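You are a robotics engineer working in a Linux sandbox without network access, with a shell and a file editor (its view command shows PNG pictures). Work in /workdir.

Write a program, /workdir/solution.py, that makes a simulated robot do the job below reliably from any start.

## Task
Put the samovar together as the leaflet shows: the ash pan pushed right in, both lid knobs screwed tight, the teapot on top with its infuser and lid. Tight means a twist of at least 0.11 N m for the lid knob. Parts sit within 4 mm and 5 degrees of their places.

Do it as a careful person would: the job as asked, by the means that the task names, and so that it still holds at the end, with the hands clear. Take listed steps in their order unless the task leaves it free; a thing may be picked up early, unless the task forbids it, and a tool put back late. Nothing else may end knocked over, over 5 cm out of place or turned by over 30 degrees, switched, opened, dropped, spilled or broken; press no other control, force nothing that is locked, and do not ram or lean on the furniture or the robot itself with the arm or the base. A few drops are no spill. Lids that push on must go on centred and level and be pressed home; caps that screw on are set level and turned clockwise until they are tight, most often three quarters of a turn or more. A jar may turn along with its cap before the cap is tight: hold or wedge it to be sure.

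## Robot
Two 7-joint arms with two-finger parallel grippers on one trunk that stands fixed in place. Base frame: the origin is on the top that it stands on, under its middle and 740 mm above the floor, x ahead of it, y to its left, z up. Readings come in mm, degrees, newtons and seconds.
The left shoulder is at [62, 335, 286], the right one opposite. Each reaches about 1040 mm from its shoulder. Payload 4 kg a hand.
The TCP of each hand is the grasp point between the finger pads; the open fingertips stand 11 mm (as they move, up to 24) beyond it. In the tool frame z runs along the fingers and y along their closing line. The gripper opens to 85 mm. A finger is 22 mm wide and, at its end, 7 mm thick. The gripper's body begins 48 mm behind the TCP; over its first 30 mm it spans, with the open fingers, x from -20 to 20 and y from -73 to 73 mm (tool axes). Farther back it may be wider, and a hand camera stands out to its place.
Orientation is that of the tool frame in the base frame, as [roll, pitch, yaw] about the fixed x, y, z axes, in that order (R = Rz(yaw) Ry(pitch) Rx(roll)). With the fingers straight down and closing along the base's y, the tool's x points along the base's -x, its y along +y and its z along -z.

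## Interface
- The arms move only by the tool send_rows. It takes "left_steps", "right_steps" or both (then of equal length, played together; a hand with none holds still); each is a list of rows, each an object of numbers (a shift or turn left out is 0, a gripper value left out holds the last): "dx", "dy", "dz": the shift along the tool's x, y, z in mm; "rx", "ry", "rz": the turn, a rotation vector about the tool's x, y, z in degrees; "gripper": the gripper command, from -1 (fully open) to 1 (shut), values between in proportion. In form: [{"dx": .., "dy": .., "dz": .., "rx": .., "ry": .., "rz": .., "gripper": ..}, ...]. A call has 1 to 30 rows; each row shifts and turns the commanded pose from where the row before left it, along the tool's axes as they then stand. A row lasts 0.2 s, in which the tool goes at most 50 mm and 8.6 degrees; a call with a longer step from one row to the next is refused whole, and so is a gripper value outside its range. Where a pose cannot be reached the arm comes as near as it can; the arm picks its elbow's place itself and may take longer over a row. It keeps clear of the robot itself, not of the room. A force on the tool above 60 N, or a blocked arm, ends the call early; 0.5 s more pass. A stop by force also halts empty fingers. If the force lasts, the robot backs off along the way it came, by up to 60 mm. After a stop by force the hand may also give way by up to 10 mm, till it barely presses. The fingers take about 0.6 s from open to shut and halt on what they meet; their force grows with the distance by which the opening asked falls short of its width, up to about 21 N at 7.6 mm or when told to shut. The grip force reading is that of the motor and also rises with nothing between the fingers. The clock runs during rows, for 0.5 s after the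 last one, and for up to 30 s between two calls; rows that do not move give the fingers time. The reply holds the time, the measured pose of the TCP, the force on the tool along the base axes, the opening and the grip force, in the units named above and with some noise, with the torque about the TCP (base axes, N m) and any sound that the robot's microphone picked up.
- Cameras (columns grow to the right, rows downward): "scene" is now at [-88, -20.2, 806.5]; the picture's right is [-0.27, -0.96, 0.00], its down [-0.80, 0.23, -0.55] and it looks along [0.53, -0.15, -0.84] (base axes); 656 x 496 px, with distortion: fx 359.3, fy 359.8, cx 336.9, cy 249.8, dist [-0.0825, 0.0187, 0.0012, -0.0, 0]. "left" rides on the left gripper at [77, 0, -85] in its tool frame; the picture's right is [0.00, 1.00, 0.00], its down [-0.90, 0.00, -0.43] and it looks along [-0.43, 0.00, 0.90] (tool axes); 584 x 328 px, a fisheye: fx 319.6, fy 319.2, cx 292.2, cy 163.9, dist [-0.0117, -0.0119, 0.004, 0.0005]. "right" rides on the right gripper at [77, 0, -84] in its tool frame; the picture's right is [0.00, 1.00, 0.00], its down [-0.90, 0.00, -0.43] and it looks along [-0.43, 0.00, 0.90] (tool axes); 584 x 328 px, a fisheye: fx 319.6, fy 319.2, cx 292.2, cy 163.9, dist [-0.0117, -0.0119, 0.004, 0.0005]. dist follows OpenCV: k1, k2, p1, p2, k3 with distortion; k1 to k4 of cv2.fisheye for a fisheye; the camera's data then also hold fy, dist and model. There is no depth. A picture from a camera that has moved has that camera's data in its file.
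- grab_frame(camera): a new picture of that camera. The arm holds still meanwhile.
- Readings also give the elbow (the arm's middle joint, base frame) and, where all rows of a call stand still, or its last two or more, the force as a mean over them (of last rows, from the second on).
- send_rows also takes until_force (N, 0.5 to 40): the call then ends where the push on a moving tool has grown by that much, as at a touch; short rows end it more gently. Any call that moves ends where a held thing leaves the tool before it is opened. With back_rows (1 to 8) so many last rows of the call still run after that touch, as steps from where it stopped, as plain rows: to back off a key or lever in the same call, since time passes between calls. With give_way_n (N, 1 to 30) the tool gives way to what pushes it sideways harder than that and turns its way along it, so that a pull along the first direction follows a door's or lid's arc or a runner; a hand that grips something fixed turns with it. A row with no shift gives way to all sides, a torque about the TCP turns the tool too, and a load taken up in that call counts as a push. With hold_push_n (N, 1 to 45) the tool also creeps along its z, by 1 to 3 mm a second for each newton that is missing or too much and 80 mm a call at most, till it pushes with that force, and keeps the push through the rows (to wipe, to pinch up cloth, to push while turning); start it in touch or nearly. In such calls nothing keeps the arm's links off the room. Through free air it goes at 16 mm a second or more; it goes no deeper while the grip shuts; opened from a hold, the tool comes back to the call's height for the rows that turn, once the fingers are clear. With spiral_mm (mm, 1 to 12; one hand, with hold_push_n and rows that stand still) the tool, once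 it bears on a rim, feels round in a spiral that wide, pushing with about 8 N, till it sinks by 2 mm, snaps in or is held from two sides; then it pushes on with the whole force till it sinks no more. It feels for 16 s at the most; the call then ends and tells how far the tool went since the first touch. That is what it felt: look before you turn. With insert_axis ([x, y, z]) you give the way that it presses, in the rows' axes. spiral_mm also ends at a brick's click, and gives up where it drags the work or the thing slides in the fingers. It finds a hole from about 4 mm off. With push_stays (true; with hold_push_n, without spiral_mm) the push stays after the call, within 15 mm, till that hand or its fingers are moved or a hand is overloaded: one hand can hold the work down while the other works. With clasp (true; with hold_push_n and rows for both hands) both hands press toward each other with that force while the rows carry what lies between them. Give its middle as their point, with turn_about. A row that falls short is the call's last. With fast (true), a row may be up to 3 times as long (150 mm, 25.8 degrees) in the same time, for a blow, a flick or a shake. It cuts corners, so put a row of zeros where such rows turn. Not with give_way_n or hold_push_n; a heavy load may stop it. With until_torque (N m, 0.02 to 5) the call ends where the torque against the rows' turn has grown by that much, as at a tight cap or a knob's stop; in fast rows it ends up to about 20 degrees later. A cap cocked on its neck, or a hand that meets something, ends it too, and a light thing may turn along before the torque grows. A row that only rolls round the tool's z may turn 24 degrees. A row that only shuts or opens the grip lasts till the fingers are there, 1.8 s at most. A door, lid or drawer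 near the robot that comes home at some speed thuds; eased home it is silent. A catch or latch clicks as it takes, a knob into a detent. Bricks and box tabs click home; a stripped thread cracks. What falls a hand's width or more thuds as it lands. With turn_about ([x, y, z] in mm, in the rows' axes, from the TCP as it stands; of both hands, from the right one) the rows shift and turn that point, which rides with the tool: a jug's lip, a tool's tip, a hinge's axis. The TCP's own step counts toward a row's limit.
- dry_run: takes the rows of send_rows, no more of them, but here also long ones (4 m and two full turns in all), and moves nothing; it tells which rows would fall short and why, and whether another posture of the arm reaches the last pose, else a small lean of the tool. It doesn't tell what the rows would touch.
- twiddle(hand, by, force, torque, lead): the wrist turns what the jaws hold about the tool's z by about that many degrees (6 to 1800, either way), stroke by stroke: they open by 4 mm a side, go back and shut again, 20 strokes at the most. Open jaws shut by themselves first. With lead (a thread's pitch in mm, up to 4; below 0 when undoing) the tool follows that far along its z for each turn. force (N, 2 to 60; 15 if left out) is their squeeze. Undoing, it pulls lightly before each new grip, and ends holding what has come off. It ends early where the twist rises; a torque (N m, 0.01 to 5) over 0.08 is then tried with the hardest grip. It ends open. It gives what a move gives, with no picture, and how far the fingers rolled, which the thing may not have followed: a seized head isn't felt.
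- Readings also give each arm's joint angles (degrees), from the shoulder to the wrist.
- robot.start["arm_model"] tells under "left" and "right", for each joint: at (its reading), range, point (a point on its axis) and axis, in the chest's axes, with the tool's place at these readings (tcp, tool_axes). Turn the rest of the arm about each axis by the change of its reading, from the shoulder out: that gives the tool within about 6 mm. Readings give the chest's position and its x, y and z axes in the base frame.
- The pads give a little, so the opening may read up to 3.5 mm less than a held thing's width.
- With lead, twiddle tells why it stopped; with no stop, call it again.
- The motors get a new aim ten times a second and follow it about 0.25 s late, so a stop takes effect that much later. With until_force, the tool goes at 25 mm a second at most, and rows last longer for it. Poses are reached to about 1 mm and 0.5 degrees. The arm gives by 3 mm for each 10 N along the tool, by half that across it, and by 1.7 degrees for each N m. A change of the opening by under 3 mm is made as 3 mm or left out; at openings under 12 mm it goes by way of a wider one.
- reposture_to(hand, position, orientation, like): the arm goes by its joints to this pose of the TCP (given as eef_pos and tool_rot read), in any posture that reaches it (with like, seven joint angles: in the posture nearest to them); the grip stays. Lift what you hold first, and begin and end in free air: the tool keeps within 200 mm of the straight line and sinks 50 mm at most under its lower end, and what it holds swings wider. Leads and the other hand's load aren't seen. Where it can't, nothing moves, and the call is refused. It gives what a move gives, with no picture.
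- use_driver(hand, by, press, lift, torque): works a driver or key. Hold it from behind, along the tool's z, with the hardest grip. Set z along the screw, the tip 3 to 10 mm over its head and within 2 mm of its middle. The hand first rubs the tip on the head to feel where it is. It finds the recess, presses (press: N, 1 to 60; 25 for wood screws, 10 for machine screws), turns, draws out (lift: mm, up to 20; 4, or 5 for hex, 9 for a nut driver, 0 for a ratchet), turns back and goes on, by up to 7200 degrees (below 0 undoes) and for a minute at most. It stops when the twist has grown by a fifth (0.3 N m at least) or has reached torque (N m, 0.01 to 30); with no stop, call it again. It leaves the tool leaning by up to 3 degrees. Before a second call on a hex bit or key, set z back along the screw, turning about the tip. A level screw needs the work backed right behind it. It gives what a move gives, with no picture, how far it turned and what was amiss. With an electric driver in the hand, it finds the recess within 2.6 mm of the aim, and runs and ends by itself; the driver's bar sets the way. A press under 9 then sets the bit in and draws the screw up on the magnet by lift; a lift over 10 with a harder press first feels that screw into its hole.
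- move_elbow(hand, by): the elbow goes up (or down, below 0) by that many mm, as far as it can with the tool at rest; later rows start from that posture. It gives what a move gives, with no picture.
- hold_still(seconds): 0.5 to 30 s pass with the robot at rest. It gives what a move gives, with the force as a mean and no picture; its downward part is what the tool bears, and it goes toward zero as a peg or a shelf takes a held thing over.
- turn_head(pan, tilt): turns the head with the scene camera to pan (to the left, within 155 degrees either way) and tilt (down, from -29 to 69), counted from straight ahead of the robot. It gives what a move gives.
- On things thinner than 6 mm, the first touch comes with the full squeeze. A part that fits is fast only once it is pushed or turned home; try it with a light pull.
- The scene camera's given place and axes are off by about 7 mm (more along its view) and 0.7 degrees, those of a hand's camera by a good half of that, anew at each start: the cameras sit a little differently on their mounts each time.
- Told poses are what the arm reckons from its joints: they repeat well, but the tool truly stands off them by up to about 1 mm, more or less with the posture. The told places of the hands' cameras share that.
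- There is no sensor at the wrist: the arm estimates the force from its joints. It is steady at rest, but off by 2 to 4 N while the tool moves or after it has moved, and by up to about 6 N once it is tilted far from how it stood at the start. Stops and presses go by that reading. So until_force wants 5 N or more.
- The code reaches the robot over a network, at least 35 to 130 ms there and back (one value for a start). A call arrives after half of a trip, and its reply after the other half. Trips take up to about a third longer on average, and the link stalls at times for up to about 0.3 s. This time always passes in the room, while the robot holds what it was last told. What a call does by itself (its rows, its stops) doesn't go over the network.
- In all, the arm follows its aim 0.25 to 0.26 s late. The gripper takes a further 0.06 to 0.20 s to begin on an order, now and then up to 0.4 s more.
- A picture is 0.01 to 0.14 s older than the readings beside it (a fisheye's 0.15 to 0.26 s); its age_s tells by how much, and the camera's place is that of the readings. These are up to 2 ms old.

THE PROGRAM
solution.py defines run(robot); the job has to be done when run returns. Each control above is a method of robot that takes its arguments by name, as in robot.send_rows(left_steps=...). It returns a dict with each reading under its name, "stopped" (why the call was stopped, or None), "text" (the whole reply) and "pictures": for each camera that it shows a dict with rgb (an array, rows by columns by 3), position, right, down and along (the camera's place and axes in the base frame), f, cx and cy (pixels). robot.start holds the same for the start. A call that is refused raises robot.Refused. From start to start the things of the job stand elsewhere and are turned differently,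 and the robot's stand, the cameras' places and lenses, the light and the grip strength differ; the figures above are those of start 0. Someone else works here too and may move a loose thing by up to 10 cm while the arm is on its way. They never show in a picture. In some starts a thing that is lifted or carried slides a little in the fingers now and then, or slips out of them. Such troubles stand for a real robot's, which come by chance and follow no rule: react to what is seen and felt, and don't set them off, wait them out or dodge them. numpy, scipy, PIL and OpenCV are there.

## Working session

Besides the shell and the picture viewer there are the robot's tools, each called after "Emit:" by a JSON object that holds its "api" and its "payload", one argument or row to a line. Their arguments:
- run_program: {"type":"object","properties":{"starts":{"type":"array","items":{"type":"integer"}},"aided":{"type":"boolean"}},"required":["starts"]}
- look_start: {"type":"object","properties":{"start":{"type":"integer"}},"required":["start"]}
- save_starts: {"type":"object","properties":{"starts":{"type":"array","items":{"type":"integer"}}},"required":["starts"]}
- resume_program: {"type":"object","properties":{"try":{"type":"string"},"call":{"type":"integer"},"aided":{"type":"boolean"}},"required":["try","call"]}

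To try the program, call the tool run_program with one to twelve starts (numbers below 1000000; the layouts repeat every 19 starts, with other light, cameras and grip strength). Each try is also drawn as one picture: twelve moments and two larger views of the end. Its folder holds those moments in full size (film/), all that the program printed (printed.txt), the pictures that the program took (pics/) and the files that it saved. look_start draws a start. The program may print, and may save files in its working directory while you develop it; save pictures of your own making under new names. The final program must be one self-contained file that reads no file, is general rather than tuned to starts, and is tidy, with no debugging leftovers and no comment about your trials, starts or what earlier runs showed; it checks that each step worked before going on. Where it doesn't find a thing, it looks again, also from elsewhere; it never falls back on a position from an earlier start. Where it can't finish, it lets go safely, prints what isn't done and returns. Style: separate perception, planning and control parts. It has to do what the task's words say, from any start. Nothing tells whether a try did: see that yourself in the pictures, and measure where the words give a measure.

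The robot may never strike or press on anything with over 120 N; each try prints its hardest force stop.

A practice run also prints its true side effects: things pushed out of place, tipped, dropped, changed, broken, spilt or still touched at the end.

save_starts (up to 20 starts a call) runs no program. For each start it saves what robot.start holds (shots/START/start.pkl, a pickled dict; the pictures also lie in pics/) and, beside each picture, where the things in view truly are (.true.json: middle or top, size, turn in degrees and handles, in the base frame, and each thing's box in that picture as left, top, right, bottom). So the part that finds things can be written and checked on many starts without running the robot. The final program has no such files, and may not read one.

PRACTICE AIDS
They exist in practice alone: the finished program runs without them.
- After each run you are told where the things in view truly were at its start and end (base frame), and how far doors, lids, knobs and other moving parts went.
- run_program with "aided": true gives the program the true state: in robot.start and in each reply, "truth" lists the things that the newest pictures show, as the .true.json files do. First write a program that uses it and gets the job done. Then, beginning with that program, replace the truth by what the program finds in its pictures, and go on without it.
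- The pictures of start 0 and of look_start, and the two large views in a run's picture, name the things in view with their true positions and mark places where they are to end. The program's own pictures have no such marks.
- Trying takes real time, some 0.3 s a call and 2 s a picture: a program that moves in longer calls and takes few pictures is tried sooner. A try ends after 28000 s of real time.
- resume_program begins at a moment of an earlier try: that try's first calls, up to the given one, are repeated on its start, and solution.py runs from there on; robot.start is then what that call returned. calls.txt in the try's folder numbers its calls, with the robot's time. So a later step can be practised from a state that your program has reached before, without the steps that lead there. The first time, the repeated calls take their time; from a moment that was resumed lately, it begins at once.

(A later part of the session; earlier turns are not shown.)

View /tmp/m.png

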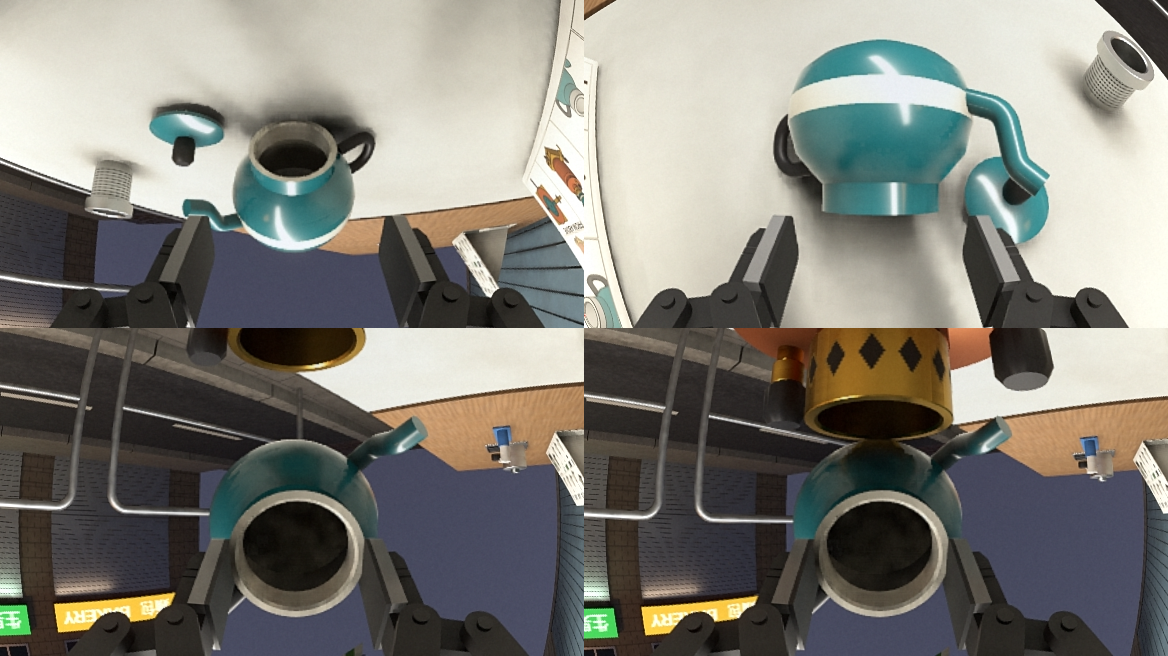

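```bash
cd /workdir; cat src/g_plan.py
```

```text
from d_body import *  # DEV

# ======================================================================================
# Planning
# ======================================================================================

HOVER = 75.0  # how far back from a grip the hand looks at the part
STANDOFF = 25.0  # how far ahead of its seat a part is held for the last look
LIFT = 70.0
EASY = 42.0, 52.0  # the risk up to which a transfer is good enough, and one of the pan
REGRIP = 15.0  # the risk of putting a part down and taking it anew
AWKWARD = 88.0  # the cost of a seat from which on the boiler had better stand elsewhere
RIM_PLAY = 12  # by how much less than the fingers at its rim the boiler turns
BULK = hand_balls(85.0)[hand_balls(85.0)[:, 3] > 20]  # the bulk of a hand
JOINT_WEIGHTS = np.array([1.0, 1.0, 0.8, 1.0, 0.7, 0.7, 0.5])


@dataclass
class Stance:
    """A tool pose at which something is done, with the postures on the way there and away again."""
    T: np.ndarray
    path: np.ndarray
    cost: float
    brace: "Stance" = None  # of the other hand, if that has to hold the boiler meanwhile
    on_boiler: np.ndarray = None  # the tool in the boiler's frame, if it holds the boiler

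    @property
    def q(self):
        return self.path[0]


@dataclass
class Transfer:
    name: str
    hand: str
    grip: Grip
    pick: Stance
    place: Stance
    seated: bool
    cost: float

    @property
    def risk(self):
        return self.cost - lean_cost(self.grip.lean)


def other(hand):
    return HANDS[1 - HANDS.index(hand)]


def cheapest(stances):
    """The hand that has the better stance."""
    return min((hand for hand in HANDS if stances[hand]), key=lambda hand: stances[hand].cost)


def way_in(seat, boiler):
    """The offsets from its final pose through which a part comes; without a seat it is put down from above."""
    if seat is None:
        return np.array([LIFT * Z, 0 * Z])
    back = -boiler[:3, :3] @ seat.way
    if back[2] > 0.5:
        return np.array([back * (seat.depth + STANDOFF), 0 * Z])
    return np.array([back * (seat.depth + 10) + 60 * Z, back * (seat.depth + 10), 0 * Z])


def clearing_height(world, name):
    """How far a part has to be lifted to be clear of what it stands in."""
    heights = LIFT + np.arange(0, 70, 10)
    lifted = apply(world.things[name], SHAPES[kind_of(name)].skin) + heights[:, None, None] * Z
    return heights[np.argmax(world.changed(**{name: None}).room(lifted, 0.0) > 8)]


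def grips_for(kind, seat):
    """The grips that may serve, the best first. A knob is screwed on from straight above."""
    return sorted((grip for grip in GRIPS[kind] if not (seat and kind == "knob" and grip.lean)), key=lambda g: g.cost)


def steps_along(offsets, step=12.0):
    return np.vstack([np.linspace(a, b, int(np.linalg.norm(b - a) / step) + 2) for a, b in zip(offsets, offsets[1:])])


def load_balls(kind, held):
    """Balls that stand for a part whose pose in the tool's frame is held."""
    return np.c_[apply(held, SHAPES[kind].skin), np.zeros(len(SHAPES[kind].skin))]


def yaws_for(kind, rest):
    return [0] if REPEATS[kind] == ROUND and rest[1] % 180 == 0 else range(0, 360, 30)


def swept_room(world, tools, balls, offsets=np.zeros((1, 3)), back=(0.0,)):
    """For each tool pose, the least gap while it goes through the offsets and back along its own axis."""
    centres = np.einsum("nij,kj->nki", tools[:, :3, :3], balls[:, :3]) + tools[:, None, :3, 3]
    shifts = offsets[None] - np.array(back)[None, :, None] * tools[:, None, :3, 2]
    return world.room(centres[:, None] + shifts[:, :, None], balls[:, 3], 12.0).min(1)


class Planner:
    """Chooses grips, postures and ways, always for one arm with the other one parked."""

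    def __init__(self, arms):
        self.arms, self.parks = arms, {}
        self.random = np.random.default_rng(0)
        self.tried = defaultdict(list)  # for each part, the tool poses at which it was to be taken or seated

    def room(self, world, hand, q, balls=np.empty((0, 4)), beside=None):
        """For each posture, the least gap from the links and the tool's balls to the room and the robot."""
        arm = self.arms[hand]
        centres, radii = arm.link_balls(q, np.vstack([balls, BULK]))
        d = world.room(centres[:, 4:-len(BULK)], radii[4:-len(BULK)])
        coarse = np.r_[np.ones(len(arm.LINKS), bool), np.arange(len(balls)) % 6 == 0, np.ones(len(BULK), bool)]
        centres, radii = centres[:, coarse], radii[coarse]
        beside = np.atleast_2d(self.parks[other(hand)] if beside is None else beside)
        fixed = np.vstack([self.arms[other(hand)].balls(each, 85.0) for each in beside])
        fixed = fixed[fixed[:, 3] > 10]
        apart = cdist(centres.reshape(-1, 3), fixed[:, :3]).reshape(len(centres), len(radii), -1)
        d = np.minimum(d, (apart - radii[:, None] - fixed[:, 3]).min((1, 2)) - 10)
        own = np.linalg.norm(centres[:, 15:, None] - centres[:, None, :8], axis=-1)
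        return np.minimum(d, (own - radii[15:, None] - radii[:8]).min((1, 2)))

    def strain(self, hand, q, near):
        """What a posture costs for being near the joints' ends, twisted, or far from the one before."""
        twist = 0.06 * (np.abs(q[:, 2]) + np.abs(q[:, 4])) + 0.4 * np.maximum(0, np.abs(q[:, 2]) - 45)
        shunned = 40 * (cdist(q, self.arms[hand].shunned, "chebyshev") < 20).sum(1)
        return np.maximum(0, 22 - self.arms[hand].slack(q)) + twist + shunned + 0.08 * np.linalg.norm((q - near) * JOINT_WEIGHTS, axis=1)

    def stance(self, world, hand, tools, tracks, costs, near, balls, beside=None):
        """The best of these tool poses. From the posture found, the arm can follow that pose's track."""
        arm, rough = self.arms[hand], []
        for T, track, cost in zip(tools, tracks, costs):
            q = arm.postures(track[0])
            if len(q) and arm.reaches(np.array(track)).all():
                rough.append((cost + self.strain(hand, q, near).min(), cost, T, track, q))
        best = None
        for bound, cost, T, track, q in sorted(rough, key=first):
            if best and best.cost < bound + 3:
                break
            path, good = [], np.ones(len(q), bool)
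            for waypoint in track:
                q, done = arm.refine(q, waypoint, 7)
                good &= done & (arm.slack(q) > 5)
                path.append(q)
            if good.any():
                path = np.array(path)[:, good]
                room = self.room(world, hand, path.reshape(-1, 7), balls, beside).reshape(len(track), -1).min(0)
                total = np.mean([self.strain(hand, q, near) for q in path], 0) + 0.5 * (40 - room) + 1e3 * (room < 6)
                i = total.argmin()
                if total[i] < 1e3 and (best is None or cost + total[i] < best.cost):
                    best = Stance(T, path[:, i], cost + total[i])
        return best

    def grip_stance(self, world, hand, name, poses, grip, near, way=None):
        """How to take a part at one of these poses or, given its way in, how to bring it there and let go."""
        tools = poses @ grip.T
        keep = (tools[:, 2, 2] < 0.05) & self.arms[hand].reaches(tools)
        without, there = world.changed(**{name: None}), world.changed(**{name: poses[0]})
        carried = steps_along(np.array([LIFT * Z, 0 * Z]) if way is None else way)
        room = np.full(len(tools), np.inf)
        for scene, opening, how in ((without, grip.width, {}), (there, grip.spread, {}),
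                                    (there, grip.spread, dict(back=np.linspace(8, HOVER, 6))),
                                    (without, grip.width, dict(offsets=carried))):
            if not keep.any():
                return None
            room[keep] = np.minimum(room[keep], swept_room(scene, tools[keep], hand_balls(opening), **how))
            keep &= room > 1.0
        tools, backs = tools[keep], -HOVER * tools[keep, :3, 2]
        tracks = [[moved(T, offset) for offset in ([back, 0 * Z, LIFT * Z] if way is None else [*way, back])]
                  for T, back in zip(tools, backs)]
        costs = 3 * np.maximum(0, 4 - room[keep]) + 0.6 * np.maximum(0, np.degrees(np.arccos(-0.999 * tools[:, 2, 2])) - 45)
        costs += [20 * max(0, sum(max(gap(T, tried)) < 20 for tried in self.tried[name]) - 1) for T in tools]
        return self.stance(without, hand, tools, tracks, costs, near, np.empty((0, 4)))

    def rim_stance(self, world, hand, angles, course, near, beside=None):
        """How to take the boiler by its rim, at one of these angles, and go with it through a course of poses."""
        grips, back = [(turn(Z, angle) @ grip.T, grip.cost) for angle in angles for grip in RIM], shift(z=-HOVER)
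        tracks = [[course[0] @ T @ back, *(course @ T), course[-1] @ T @ back] for T, _ in grips]
        stance = self.stance(world.changed(boiler=None), hand, [track[1] for track in tracks], tracks,
                             [cost for _, cost in grips], near, hand_balls(RIM[0].spread), beside)
        if stance:
            stance.on_boiler = inverse(course[0]) @ stance.T
        return stance

    def placing(self, world, hand, name, goal, seat, grip, near):
        """How to bring a part to its goal. The pan goes in so stiffly that the other hand has to hold the boiler."""
        boiler, helper = world.things["boiler"], other(hand)
        stance = self.grip_stance(world, hand, name, alike(kind_of(name), goal), grip, near, way_in(seat, boiler))
        if stance and seat and name == "pan":
            stance.brace = self.rim_stance(world.changed(pan=None), helper, [0], [boiler], self.parks[helper], stance.path)
            if not stance.brace:
                return None
            stance.cost += stance.brace.cost / 2
        return stance

    def transfer(self, world, name, goal, seat, postures, picks, barred, grips=None):
        """The best way to carry a part to a goal in one grip.

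        For each hand and grip, picks keeps how the part is taken, and barred whether the goal is out of reach.
        """
        kind, best = kind_of(name), None
        for grip, hand in itertools.product(grips or grips_for(kind, seat), HANDS):
            if best and best.cost < grip.cost + 12:
                break
            if (hand, grip) in barred:
                continue
            if (hand, grip) not in picks:
                picks[hand, grip] = self.grip_stance(world, hand, name, alike(kind, world.things[name]), grip, postures[hand])
            pick = picks[hand, grip]
            if not pick or (best and best.cost < grip.cost + pick.cost + 6):
                continue
            place = self.placing(world, hand, name, goal, seat, grip, pick.path[-1])
            if not place:
                barred.add((hand, grip))
                continue
            parked = np.abs(postures[other(hand)] - self.parks[other(hand)]).max() < 10
            cost = grip.cost + pick.cost + place.cost + (0 if parked else 6)
            if best is None or cost < best.cost:
                best = Transfer(name, hand, grip, pick, place, seat is not None, cost)
        return best

    def free_spots(self, world, name, keep_off=()):
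        """Clear places on the table to put a part down at, the handiest first."""
        grid = np.mgrid[100:800:25, -600:600:25, 0:1].reshape(3, -1).T.astype(float)
        radius = SHAPES[kind_of(name)].radius
        room = world.changed(**{name: None}).room(grid[:, None, None] + [[[0, 0, 200.0]]], 0.0, 200.0)[:, 0]
        for each, T in world.things.items():
            if each != name:
                room = np.minimum(room, cdist(grid[:, :2], apply(T, SHAPES[kind_of(each)].skin)[:, :2]).min(1))
        if len(keep_off):
            room = np.minimum(room, cdist(grid[:, :2], keep_off[:, :2]).min(1))
        room = np.minimum(room, world.inside_table(grid)) - radius
        reach = cdist(grid[:, :2], [arm.shoulder[:2] for arm in self.arms.values()])
        cost = (np.maximum(0, 110 - room) + 0.3 * np.maximum(0, 220 - world.inside_table(grid))
                + 0.3 * np.abs(reach - 480).min(1) + 0.3 * np.maximum(0, reach - 620).max(1)
                + 0.08 * np.linalg.norm(grid - world.middle(name), axis=1) + 1e3 * ((room < 25) | (reach.min(1) < 220)))
        spots = []
        while cost.min() < 1e3 and len(spots) < 5:
            spots.append(grid[cost.argmin()])
            cost[np.linalg.norm(grid - spots[-1], axis=1) < 120] = np.inf
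        return spots

    def seat_is_free(self, world, seat, limit=np.inf):
        """Whether a part can come to its seat in some grip, at no more than that cost."""
        kind, goal, way = kind_of(seat.name), world.goal(seat), way_in(seat, world.things["boiler"])
        loose = world.changed(**dict.fromkeys([seat.name, "boiler", *world.fitted]))
        if swept_room(loose, goal[None], load_balls(kind, np.eye(4)), steps_along(way))[0] < 5:
            return False
        for grip, hand in itertools.product(grips_for(kind, seat), HANDS):
            place = grip.cost + 12 < limit and self.placing(world, hand, seat.name, goal, seat, grip, self.parks[hand])
            if place and grip.cost + place.cost < limit:
                return True
        return False

    def seats_are_free(self, world, seats, limit):
        """Whether these parts can come to their seats in turn. Only the first has to get past the loose ones."""
        for seat in seats:
            if not self.seat_is_free(world, seat, limit):
                return False
            things = world.changed(**{each.name: None for each in seats if each.name not in world.fitted}).things
            world = World({**things, seat.name: world.goal(seat)}, world.table, world.fitted | {seat.name})
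        return True

    def shunt(self, world, seats, postures):
        """How to slide the open boiler to where these seats are free, if they aren't: the hand, its stance and the course."""
        if "lid" in world.fitted or self.seats_are_free(world, seats, AWKWARD):
            return None
        boiler, others = world.things["boiler"], world.changed(**dict.fromkeys(world.samovar()))
        skin = np.vstack([apply(T, SHAPES[name].skin) for name, T in world.samovar(np.eye(4)).items()])
        shifts = [0 * X] + [r * rotation(Z, a) @ X for r in (40, 80) for a in range(0, 360, 45)]
        moves = itertools.product(shifts, (0, 25, -25, 50, -50, 75, -75, 100, -100, 130, -130))
        for v, angle in sorted(moves, key=lambda move: np.linalg.norm(move[0]) + 1.2 * abs(move[1]))[1:]:
            goal, angle = moved(boiler @ turn(Z, angle), v), angle + np.sign(angle) * RIM_PLAY
            course = np.array([moved(boiler @ turn(Z, s * angle), s * v) for s in np.linspace(0, 1, 9)])
            points = np.array([apply(T, skin) for T in course])
            room = others.room(points, 0.0, table=False)
            if (room < min(room[0] - 1, 18)).any() or world.inside_table(course[-1, :3, 3]) < 130:
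                continue
            if self.seats_are_free(world.changed(**world.samovar(goal)), seats, AWKWARD - 16):
                course = course[:min(9, 1 + 500 // max(abs(angle), 1))]
                stances = {hand: self.rim_stance(world, hand, range(0, 360, 45), course[[0, len(course) // 2, -1]], postures[hand])
                           for hand in HANDS}
                if any(stances.values()):
                    hand = cheapest(stances)
                    return hand, stances[hand], course
        return self.shunt(world, seats[:1], postures) if len(seats) > 1 else None

    def put_downs(self, world, name, rest, postures, picks, keep_off=(), grips=None):
        """Yields ways to put a part down on a free place so that it rests as asked."""
        kind = kind_of(name)
        for spot in self.free_spots(world, name, keep_off):
            goals = [resting(kind, rest, *spot[:2], yaw) for yaw in yaws_for(kind, rest)]
            found = [self.transfer(world, name, goal, None, postures, picks, set(), grips) for goal in goals]
            yield from sorted(filter(None, found), key=lambda t: t.cost)

    def can_carry(self, world, name, hand, grip, start, goal):
        balls = np.vstack([hand_balls(grip.width), load_balls(kind_of(name), inverse(grip.T))])
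        return self.route(world.changed(**{name: None}), hand, start, goal, balls, laden=True) is not None

    def has_routes(self, world, plan, start):
        """Whether the arm can get to a transfer's part, and on with it."""
        return (self.route(world, plan.hand, start, plan.pick.q, hand_balls(plan.grip.spread)) is not None and
                self.can_carry(world, plan.name, plan.hand, plan.grip, plan.pick.path[-1], plan.place.q))

    def series(self, world, seat, postures, rests, barred):
        """The first of the safest series of transfers that ends on the seat, and the risk of that series.

        On its way the part may be put down to rest in the given ways, from the last of them to the first.
        """
        name, picks = seat.name, {}
        best, risk = self.transfer(world, name, world.goal(seat), seat, postures, picks, barred), np.inf
        if best and self.has_routes(world, best, postures[best.hand]):
            risk = best.risk
        for i, rest in enumerate(rests):
            plans = itertools.islice(self.put_downs(world, name, rest, postures, picks), 24)
            while risk > EASY[kind_of(name) == "pan"] + REGRIP * (i + 1) and (plan := next(plans, None)):
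                if plan.risk + REGRIP < risk:
                    there = world.changed(**{name: plan.place.T @ inverse(plan.grip.T)})
                    total = max(plan.risk, self.series(there, seat, self.parks, rests[:min(i, 1)], barred)[1]) + REGRIP
                    if total < risk and self.has_routes(world, plan, postures[plan.hand]):
                        best, risk = plan, total
        return best if risk < np.inf else None, risk

    def next_transfer(self, world, seat, postures):
        """Straight to the seat if that can be done well, else to a place on the table that brings the part closer."""
        if not self.seat_is_free(world, seat):
            return None
        kind, tilt = kind_of(seat.name), angle_between(world.things[seat.name][:3, 2], Z)
        rests = [rest for rest in PUTS[kind] if angle_between(resting(kind, rest)[:3, 2], Z) < tilt + 20]
        return self.series(world, seat, postures, rests, set())[0]

    def make_way(self, world, seat, postures):
        """How to put a loose part aside that hinders this one; None if there is no such part."""
        name, goal = seat.name, world.goal(seat)
        track = np.vstack([goal[:3, 3] + steps_along(way_in(seat, world.things["boiler"]) * 2), world.middle(name)])
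        apart = {each: cdist([world.middle(each)], track).min() for each in world.things
                 if kind_of(each) in GRIPS and each not in (name, *world.fitted)}
        near = sorted((each for each in apart if apart[each] < 170), key=apart.get)
        for group in [[each] for each in near] + [near] * (len(near) > 1):
            if self.next_transfer(world.changed(**dict.fromkeys(group)), seat, postures):
                for each, rest in ((each, rest) for each in group for rest in PUTS[kind_of(each)]):
                    for plan in self.put_downs(world, each, rest, postures, {}, track):
                        return plan
        return None

    def pluck(self, world, seat, postures):
        """How to bring a part that no proper grip gets at to a free place, held anyhow."""
        name, kind, picks = seat.name, kind_of(seat.name), {}
        T, grips = world.things[name], rough_grips(kind, world.things[name])
        if name not in world.fitted or self.seat_is_free(world, seat):
            for rest in PUTS[kind]:
                for plan in itertools.islice(self.put_downs(world, name, rest, postures, picks, T[None, :3, 3], grips), 5):
                    if self.has_routes(world, plan, postures[plan.hand]):
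                        return plan
        return None

    def set_down(self, world, name, hand, grip, start):
        """How to put the part in the hand down on a free place, upright if that can be done."""
        kind, spots, best = kind_of(name), self.free_spots(world, name), None
        for rest, spot in itertools.product(PUTS[kind], spots):
            if best and (best.cost < 35 or spot is spots[0]):
                break
            goals = [alike(kind, resting(kind, rest, *spot[:2], yaw)) for yaw in yaws_for(kind, rest)]
            found = [self.grip_stance(world, hand, name, poses, grip, start, way_in(None, None)) for poses in goals]
            stance = min(filter(None, [best, *found]), key=lambda each: each.cost, default=None)
            if stance is not best and self.can_carry(world, name, hand, grip, start, stance.q):
                best = stance
        return best

    def view(self, world, hand, point, distance, near, closer=0.0):
        """A stance from which the hand's camera sees a point, and from which the hand can come that much closer."""
        aims = [(0, 0)] + list(itertools.product(range(0, 360, 45), (20, 40)))
        tools, costs = [], []
        for yaw, lean in aims:
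            T = pose(point, rotation(Z, yaw)) @ turn(Y, 180 + lean) @ shift(z=-distance)
            if world.room(np.linspace(T[:3, 3], point - 55 * T[:3, 2], 16)[None], 0.0)[0] > 5:
                tools += [T @ turn(Z, roll) for roll in range(0, 360, 45)]
                costs += [lean] * 8
        tracks = [[T, T @ shift(z=closer)] for T in tools]
        return self.stance(world, hand, tools, tracks, costs, near, hand_balls(85.0))

    def route(self, world, hand, start, goal, balls, beside=None, laden=False):
        """Postures to go through from start to goal, or None. A load is kept away from the table's edge."""
        arm, ends, halfway = self.arms[hand], np.array([start, goal]), (start + goal) / 2
        at_ends, places = self.room(world, hand, ends, balls, beside), arm.tool_places(ends)
        inland = min(world.inside_table(places).min(), 200) if laden else -np.inf

        def clear(q):
            allowed = np.minimum((at_ends - 2 + 0.7 * cdist(q, ends, "chebyshev")).min(1), margin)
            return (self.room(world, hand, q, balls, beside) >= allowed) & (world.inside_table(arm.tool_places(q)) > inland - stray)

        bases = [(start, places[0]), (goal, places[1]), (halfway, places.mean(0) - 60 * Z)]
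        raised = [arm.refine(q, pose(place + height * Z, arm.tool_pose(q)[:3, :3]), 12) for q, place in bases for height in (60, 130, 220)]
        anchors = np.vstack([ends, *(q[done] for q, done in raised), self.parks.get(hand, start)])
        for margin, stray, count, spread in ((28, 15, 60, 15), (22, 30, 200, 30), (12, np.inf, 300, 50)):
            a, b = anchors[self.random.integers(len(anchors), size=(2, count))]
            more = np.vstack([anchors[2:], a + (b - a) * self.random.random((count, 1)) + self.random.normal(0, spread, (count, 7))])
            more = more[(arm.slack(more) > 8) & (arm.forward(more)[2][:, 2, 2] < 0)]
            nodes = np.vstack([ends, more[clear(more)] if len(more) else more])
            climbs = 0.2 * laden * np.maximum(0, arm.tool_places(nodes)[:, 2] - places[:, 2].max())
            lengths, checked = cdist(nodes * JOINT_WEIGHTS, nodes * JOINT_WEIGHTS) + 12 + climbs + climbs[:, None], set()
            for _ in range(150):
                before = dijkstra(lengths, indices=1, return_predecessors=True)[1]
                path = [0]
                while path[-1] >= 0 and path[-1] != 1:
                    path.append(before[path[-1]])
                if path[-1] < 0:
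                    break
                for i, j in set(zip(path, path[1:])) - checked:
                    if not clear(np.linspace(nodes[i], nodes[j], int(lengths[i, j] / 2))).all():
                        lengths[i, j] = lengths[j, i] = 0
                        break
                    checked.add((i, j))
                else:
                    return nodes[path[1:]]
        return None

    def choose_parks(self, world, postures):
        """For each arm, a posture with the hand high, close to the shoulder and away from the samovar."""
        self.parks = dict(postures)
        for hand, arm in self.arms.items():
            q = np.array([(q1, 14, 0, 66, 0, 100, np.clip(postures[hand][6], -90, 90)) for q1 in range(-120, 121, 10)], float)
            tool = arm.tool_places(q)
            away = np.minimum(np.linalg.norm((tool - world.middle("boiler"))[:, :2], axis=1), 480)
            room = world.room(arm.link_balls(q)[0][:, 4:], 120.0)
            self.parks[hand] = q[np.argmax(away + np.minimum(np.abs(tool[:, 1]), 450) + 0.2 * tool[:, 0] + 10 * room)]
```

```bash
cd /workdir && wc -l src/*.py && grep -n "^class \|^def \|    def " src/i_job.py src/f_watch.py src/g_plan.py src/h_control.py
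```

```text
   110 src/a_base.py
   170 src/b_shape.py
   272 src/c_parts.py
   213 src/d_body.py
   237 src/e_camera.py
   463 src/f_vision.py
   275 src/f_watch.py
   424 src/g_plan.py
    94 src/h_control.py
   660 src/i_job.py
  2918 total
src/i_job.py:19:class Load:
src/i_job.py:27:def require(stopped):
src/i_job.py:32:def twist_told(stopped):
src/i_job.py:38:def succeeds(step, *arguments):
src/i_job.py:49:class Job:
src/i_job.py:50:    def __init__(self, robot):
src/i_job.py:60:    def world(self):
src/i_job.py:64:    def undone(self):
src/i_job.py:67:    def is_laden(self, hand):
src/i_job.py:72:    def park(self, hand):
src/i_job.py:79:    def make_room_for(self, hand):
src/i_job.py:85:    def park_both(self):
src/i_job.py:89:    def use(self, hand):
src/i_job.py:93:    def surroundings(self, hand):
src/i_job.py:100:    def travel(self, q, hand=None):
src/i_job.py:115:    def roll_to(self, angle):
src/i_job.py:125:    def back_out(self):
src/i_job.py:131:    def look(self, camera=None):
src/i_job.py:137:    def look_at(self, point, distance=300.0):
src/i_job.py:148:    def watch_samovar(self, hand, focus):
src/i_job.py:159:    def find_samovar(self):
src/i_job.py:168:    def get_bearings(self):
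src/i_job.py:185:    def calibrate(self, hand):
src/i_job.py:210:    def survey(self):
src/i_job.py:233:    def search(self, name, looks):
src/i_job.py:246:    def grip_pose(self, plan):
src/i_job.py:257:    def grasp(self, plan):
src/i_job.py:284:    def take(self, plan):
src/i_job.py:292:    def check_load(self, picture):
src/i_job.py:302:    def tool_for(self, goal):
src/i_job.py:307:    def let_go(self):
src/i_job.py:318:    def put_down(self, stance):
src/i_job.py:334:    def aim_at(self, seat):
src/i_job.py:340:    def insert(self, seat, T):
src/i_job.py:360:    def screw_on(self, seat, least=0.0):
src/i_job.py:378:    def straighten_lid(self, seat):
src/i_job.py:393:    def reach_for_rim(self, hand, stance):
src/i_job.py:402:    def hold_rim(self, hand, stance):
src/i_job.py:413:    def release_rim(self):
src/i_job.py:419:    def shunt(self, hand, stance, course):
src/i_job.py:429:    def enter_slot(self, seat, T):
src/i_job.py:442:    def push_pan(self, seat, T):
src/i_job.py:457:    def fit_pan(self, stance, seat):
src/i_job.py:465:    def lower_in(self, T, seat):
src/i_job.py:479:    def fit_in(self, stance, seat):
src/i_job.py:492:    def drive_home(self, seat):
src/i_job.py:507:    def measure_seated(self, seat, pictures):
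src/i_job.py:516:    def sits_right(self, seat, pictures):
src/i_job.py:525:    def confirm(self, seat, pictures):
src/i_job.py:531:    def note_drop(self):
src/i_job.py:544:    def recover(self):
src/i_job.py:567:    def locate(self, name):
src/i_job.py:579:    def look_twice_at(self, point, distances=(100.0, 160.0, 220.0)):
src/i_job.py:589:    def bring(self, seat):
src/i_job.py:605:    def advance(self, seat):
src/i_job.py:618:    def step(self, name):
src/i_job.py:625:    def work_on(self):
src/i_job.py:634:    def assemble(self):
src/i_job.py:642:    def lay_off(self):
src/i_job.py:648:    def retire(self):
src/i_job.py:656:def run(robot):
src/f_watch.py:8:class Watcher:
src/f_watch.py:11:    def __init__(self):
src/f_watch.py:21:    def picture(self, camera, data, bodies):
src/f_watch.py:37:    def missing(self):
src/f_watch.py:40:    def note(self, picture, name, T):
src/f_watch.py:46:    def doubt(self, name):
src/f_watch.py:50:    def lose(self, name):
src/f_watch.py:56:    def suppose_seated(self, name, T):
src/f_watch.py:63:    def read_room(self, pictures):
src/f_watch.py:75:    def sight_boiler(self, picture):
src/f_watch.py:82:    def calibrate_hand(self, pictures):
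src/f_watch.py:99:    def calibrate_head(self, pictures):
src/f_watch.py:112:    def review(self, picture):
src/f_watch.py:149:    def strangeness(self, name, middle, absent):
src/f_watch.py:156:    def spot_to_search(self, name):
src/f_watch.py:167:    def give_up_on(self, spot):
src/f_watch.py:170:    def measure(self, pictures, name):
src/f_watch.py:191:    def fit_samovar(self, picture, world, focus=None):
src/f_watch.py:204:    def follow_samovar(self, picture, focus=None):
src/f_watch.py:214:    def follow_turn(self, picture, point):
src/f_watch.py:221:    def sight_samovar(self, picture):
src/f_watch.py:233:    def sight_on_samovar(self, pictures, name):
src/f_watch.py:243:    def in_fingers(self, picture, name, tool, held):
src/f_watch.py:253:    def inspect(self, pictures, seat):
src/g_plan.py:19:class Stance:
src/g_plan.py:28:    def q(self):
src/g_plan.py:33:class Transfer:
src/g_plan.py:43:    def risk(self):
src/g_plan.py:47:def other(hand):
src/g_plan.py:51:def cheapest(stances):
src/g_plan.py:56:def way_in(seat, boiler):
src/g_plan.py:66:def clearing_height(world, name):
src/g_plan.py:73:def grips_for(kind, seat):
src/g_plan.py:78:def steps_along(offsets, step=12.0):
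src/g_plan.py:82:def load_balls(kind, held):
src/g_plan.py:87:def yaws_for(kind, rest):
src/g_plan.py:91:def swept_room(world, tools, balls, offsets=np.zeros((1, 3)), back=(0.0,)):
src/g_plan.py:98:class Planner:
src/g_plan.py:101:    def __init__(self, arms):
src/g_plan.py:106:    def room(self, world, hand, q, balls=np.empty((0, 4)), beside=None):
src/g_plan.py:121:    def strain(self, hand, q, near):
src/g_plan.py:127:    def stance(self, world, hand, tools, tracks, costs, near, balls, beside=None):
src/g_plan.py:152:    def grip_stance(self, world, hand, name, poses, grip, near, way=None):
src/g_plan.py:173:    def rim_stance(self, world, hand, angles, course, near, beside=None):
src/g_plan.py:183:    def placing(self, world, hand, name, goal, seat, grip, near):
src/g_plan.py:194:    def transfer(self, world, name, goal, seat, postures, picks, barred, grips=None):
src/g_plan.py:220:    def free_spots(self, world, name, keep_off=()):
src/g_plan.py:241:    def seat_is_free(self, world, seat, limit=np.inf):
src/g_plan.py:253:    def seats_are_free(self, world, seats, limit):
src/g_plan.py:262:    def shunt(self, world, seats, postures):
src/g_plan.py:286:    def put_downs(self, world, name, rest, postures, picks, keep_off=(), grips=None):
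src/g_plan.py:294:    def can_carry(self, world, name, hand, grip, start, goal):
src/g_plan.py:298:    def has_routes(self, world, plan, start):
src/g_plan.py:303:    def series(self, world, seat, postures, rests, barred):
src/g_plan.py:322:    def next_transfer(self, world, seat, postures):
src/g_plan.py:330:    def make_way(self, world, seat, postures):
src/g_plan.py:344:    def pluck(self, world, seat, postures):
src/g_plan.py:355:    def set_down(self, world, name, hand, grip, start):
src/g_plan.py:368:    def view(self, world, hand, point, distance, near, closer=0.0):
src/g_plan.py:380:    def route(self, world, hand, start, goal, balls, beside=None, laden=False):
src/g_plan.py:386:        def clear(q):
src/g_plan.py:416:    def choose_parks(self, world, postures):
src/h_control.py:9:class Rig:
src/h_control.py:12:    def __init__(self, robot):
src/h_control.py:18:    def call(self, control, **arguments):
src/h_control.py:26:    def move(self, hand, aim, control, arguments):
src/h_control.py:35:    def posture(self, hand):
src/h_control.py:38:    def postures(self):
src/h_control.py:41:    def tool(self, hand):
src/h_control.py:45:    def opening(self, hand):
src/h_control.py:48:    def force(self, hand):
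src/h_control.py:51:    def bodies(self):
src/h_control.py:55:    def open_to(self, hand, opening):
src/h_control.py:58:    def line(self, hand, target, step=25.0, **options):
src/h_control.py:68:    def feel(self, hand, target, step=5.0, force=8.0, near=0.0):
src/h_control.py:78:    def roll_to(self, hand, angle):
src/h_control.py:82:    def swing_to(self, hand, q):
src/h_control.py:88:    def twiddle(self, hand, **options):
src/h_control.py:93:    def frame(self, camera):
```

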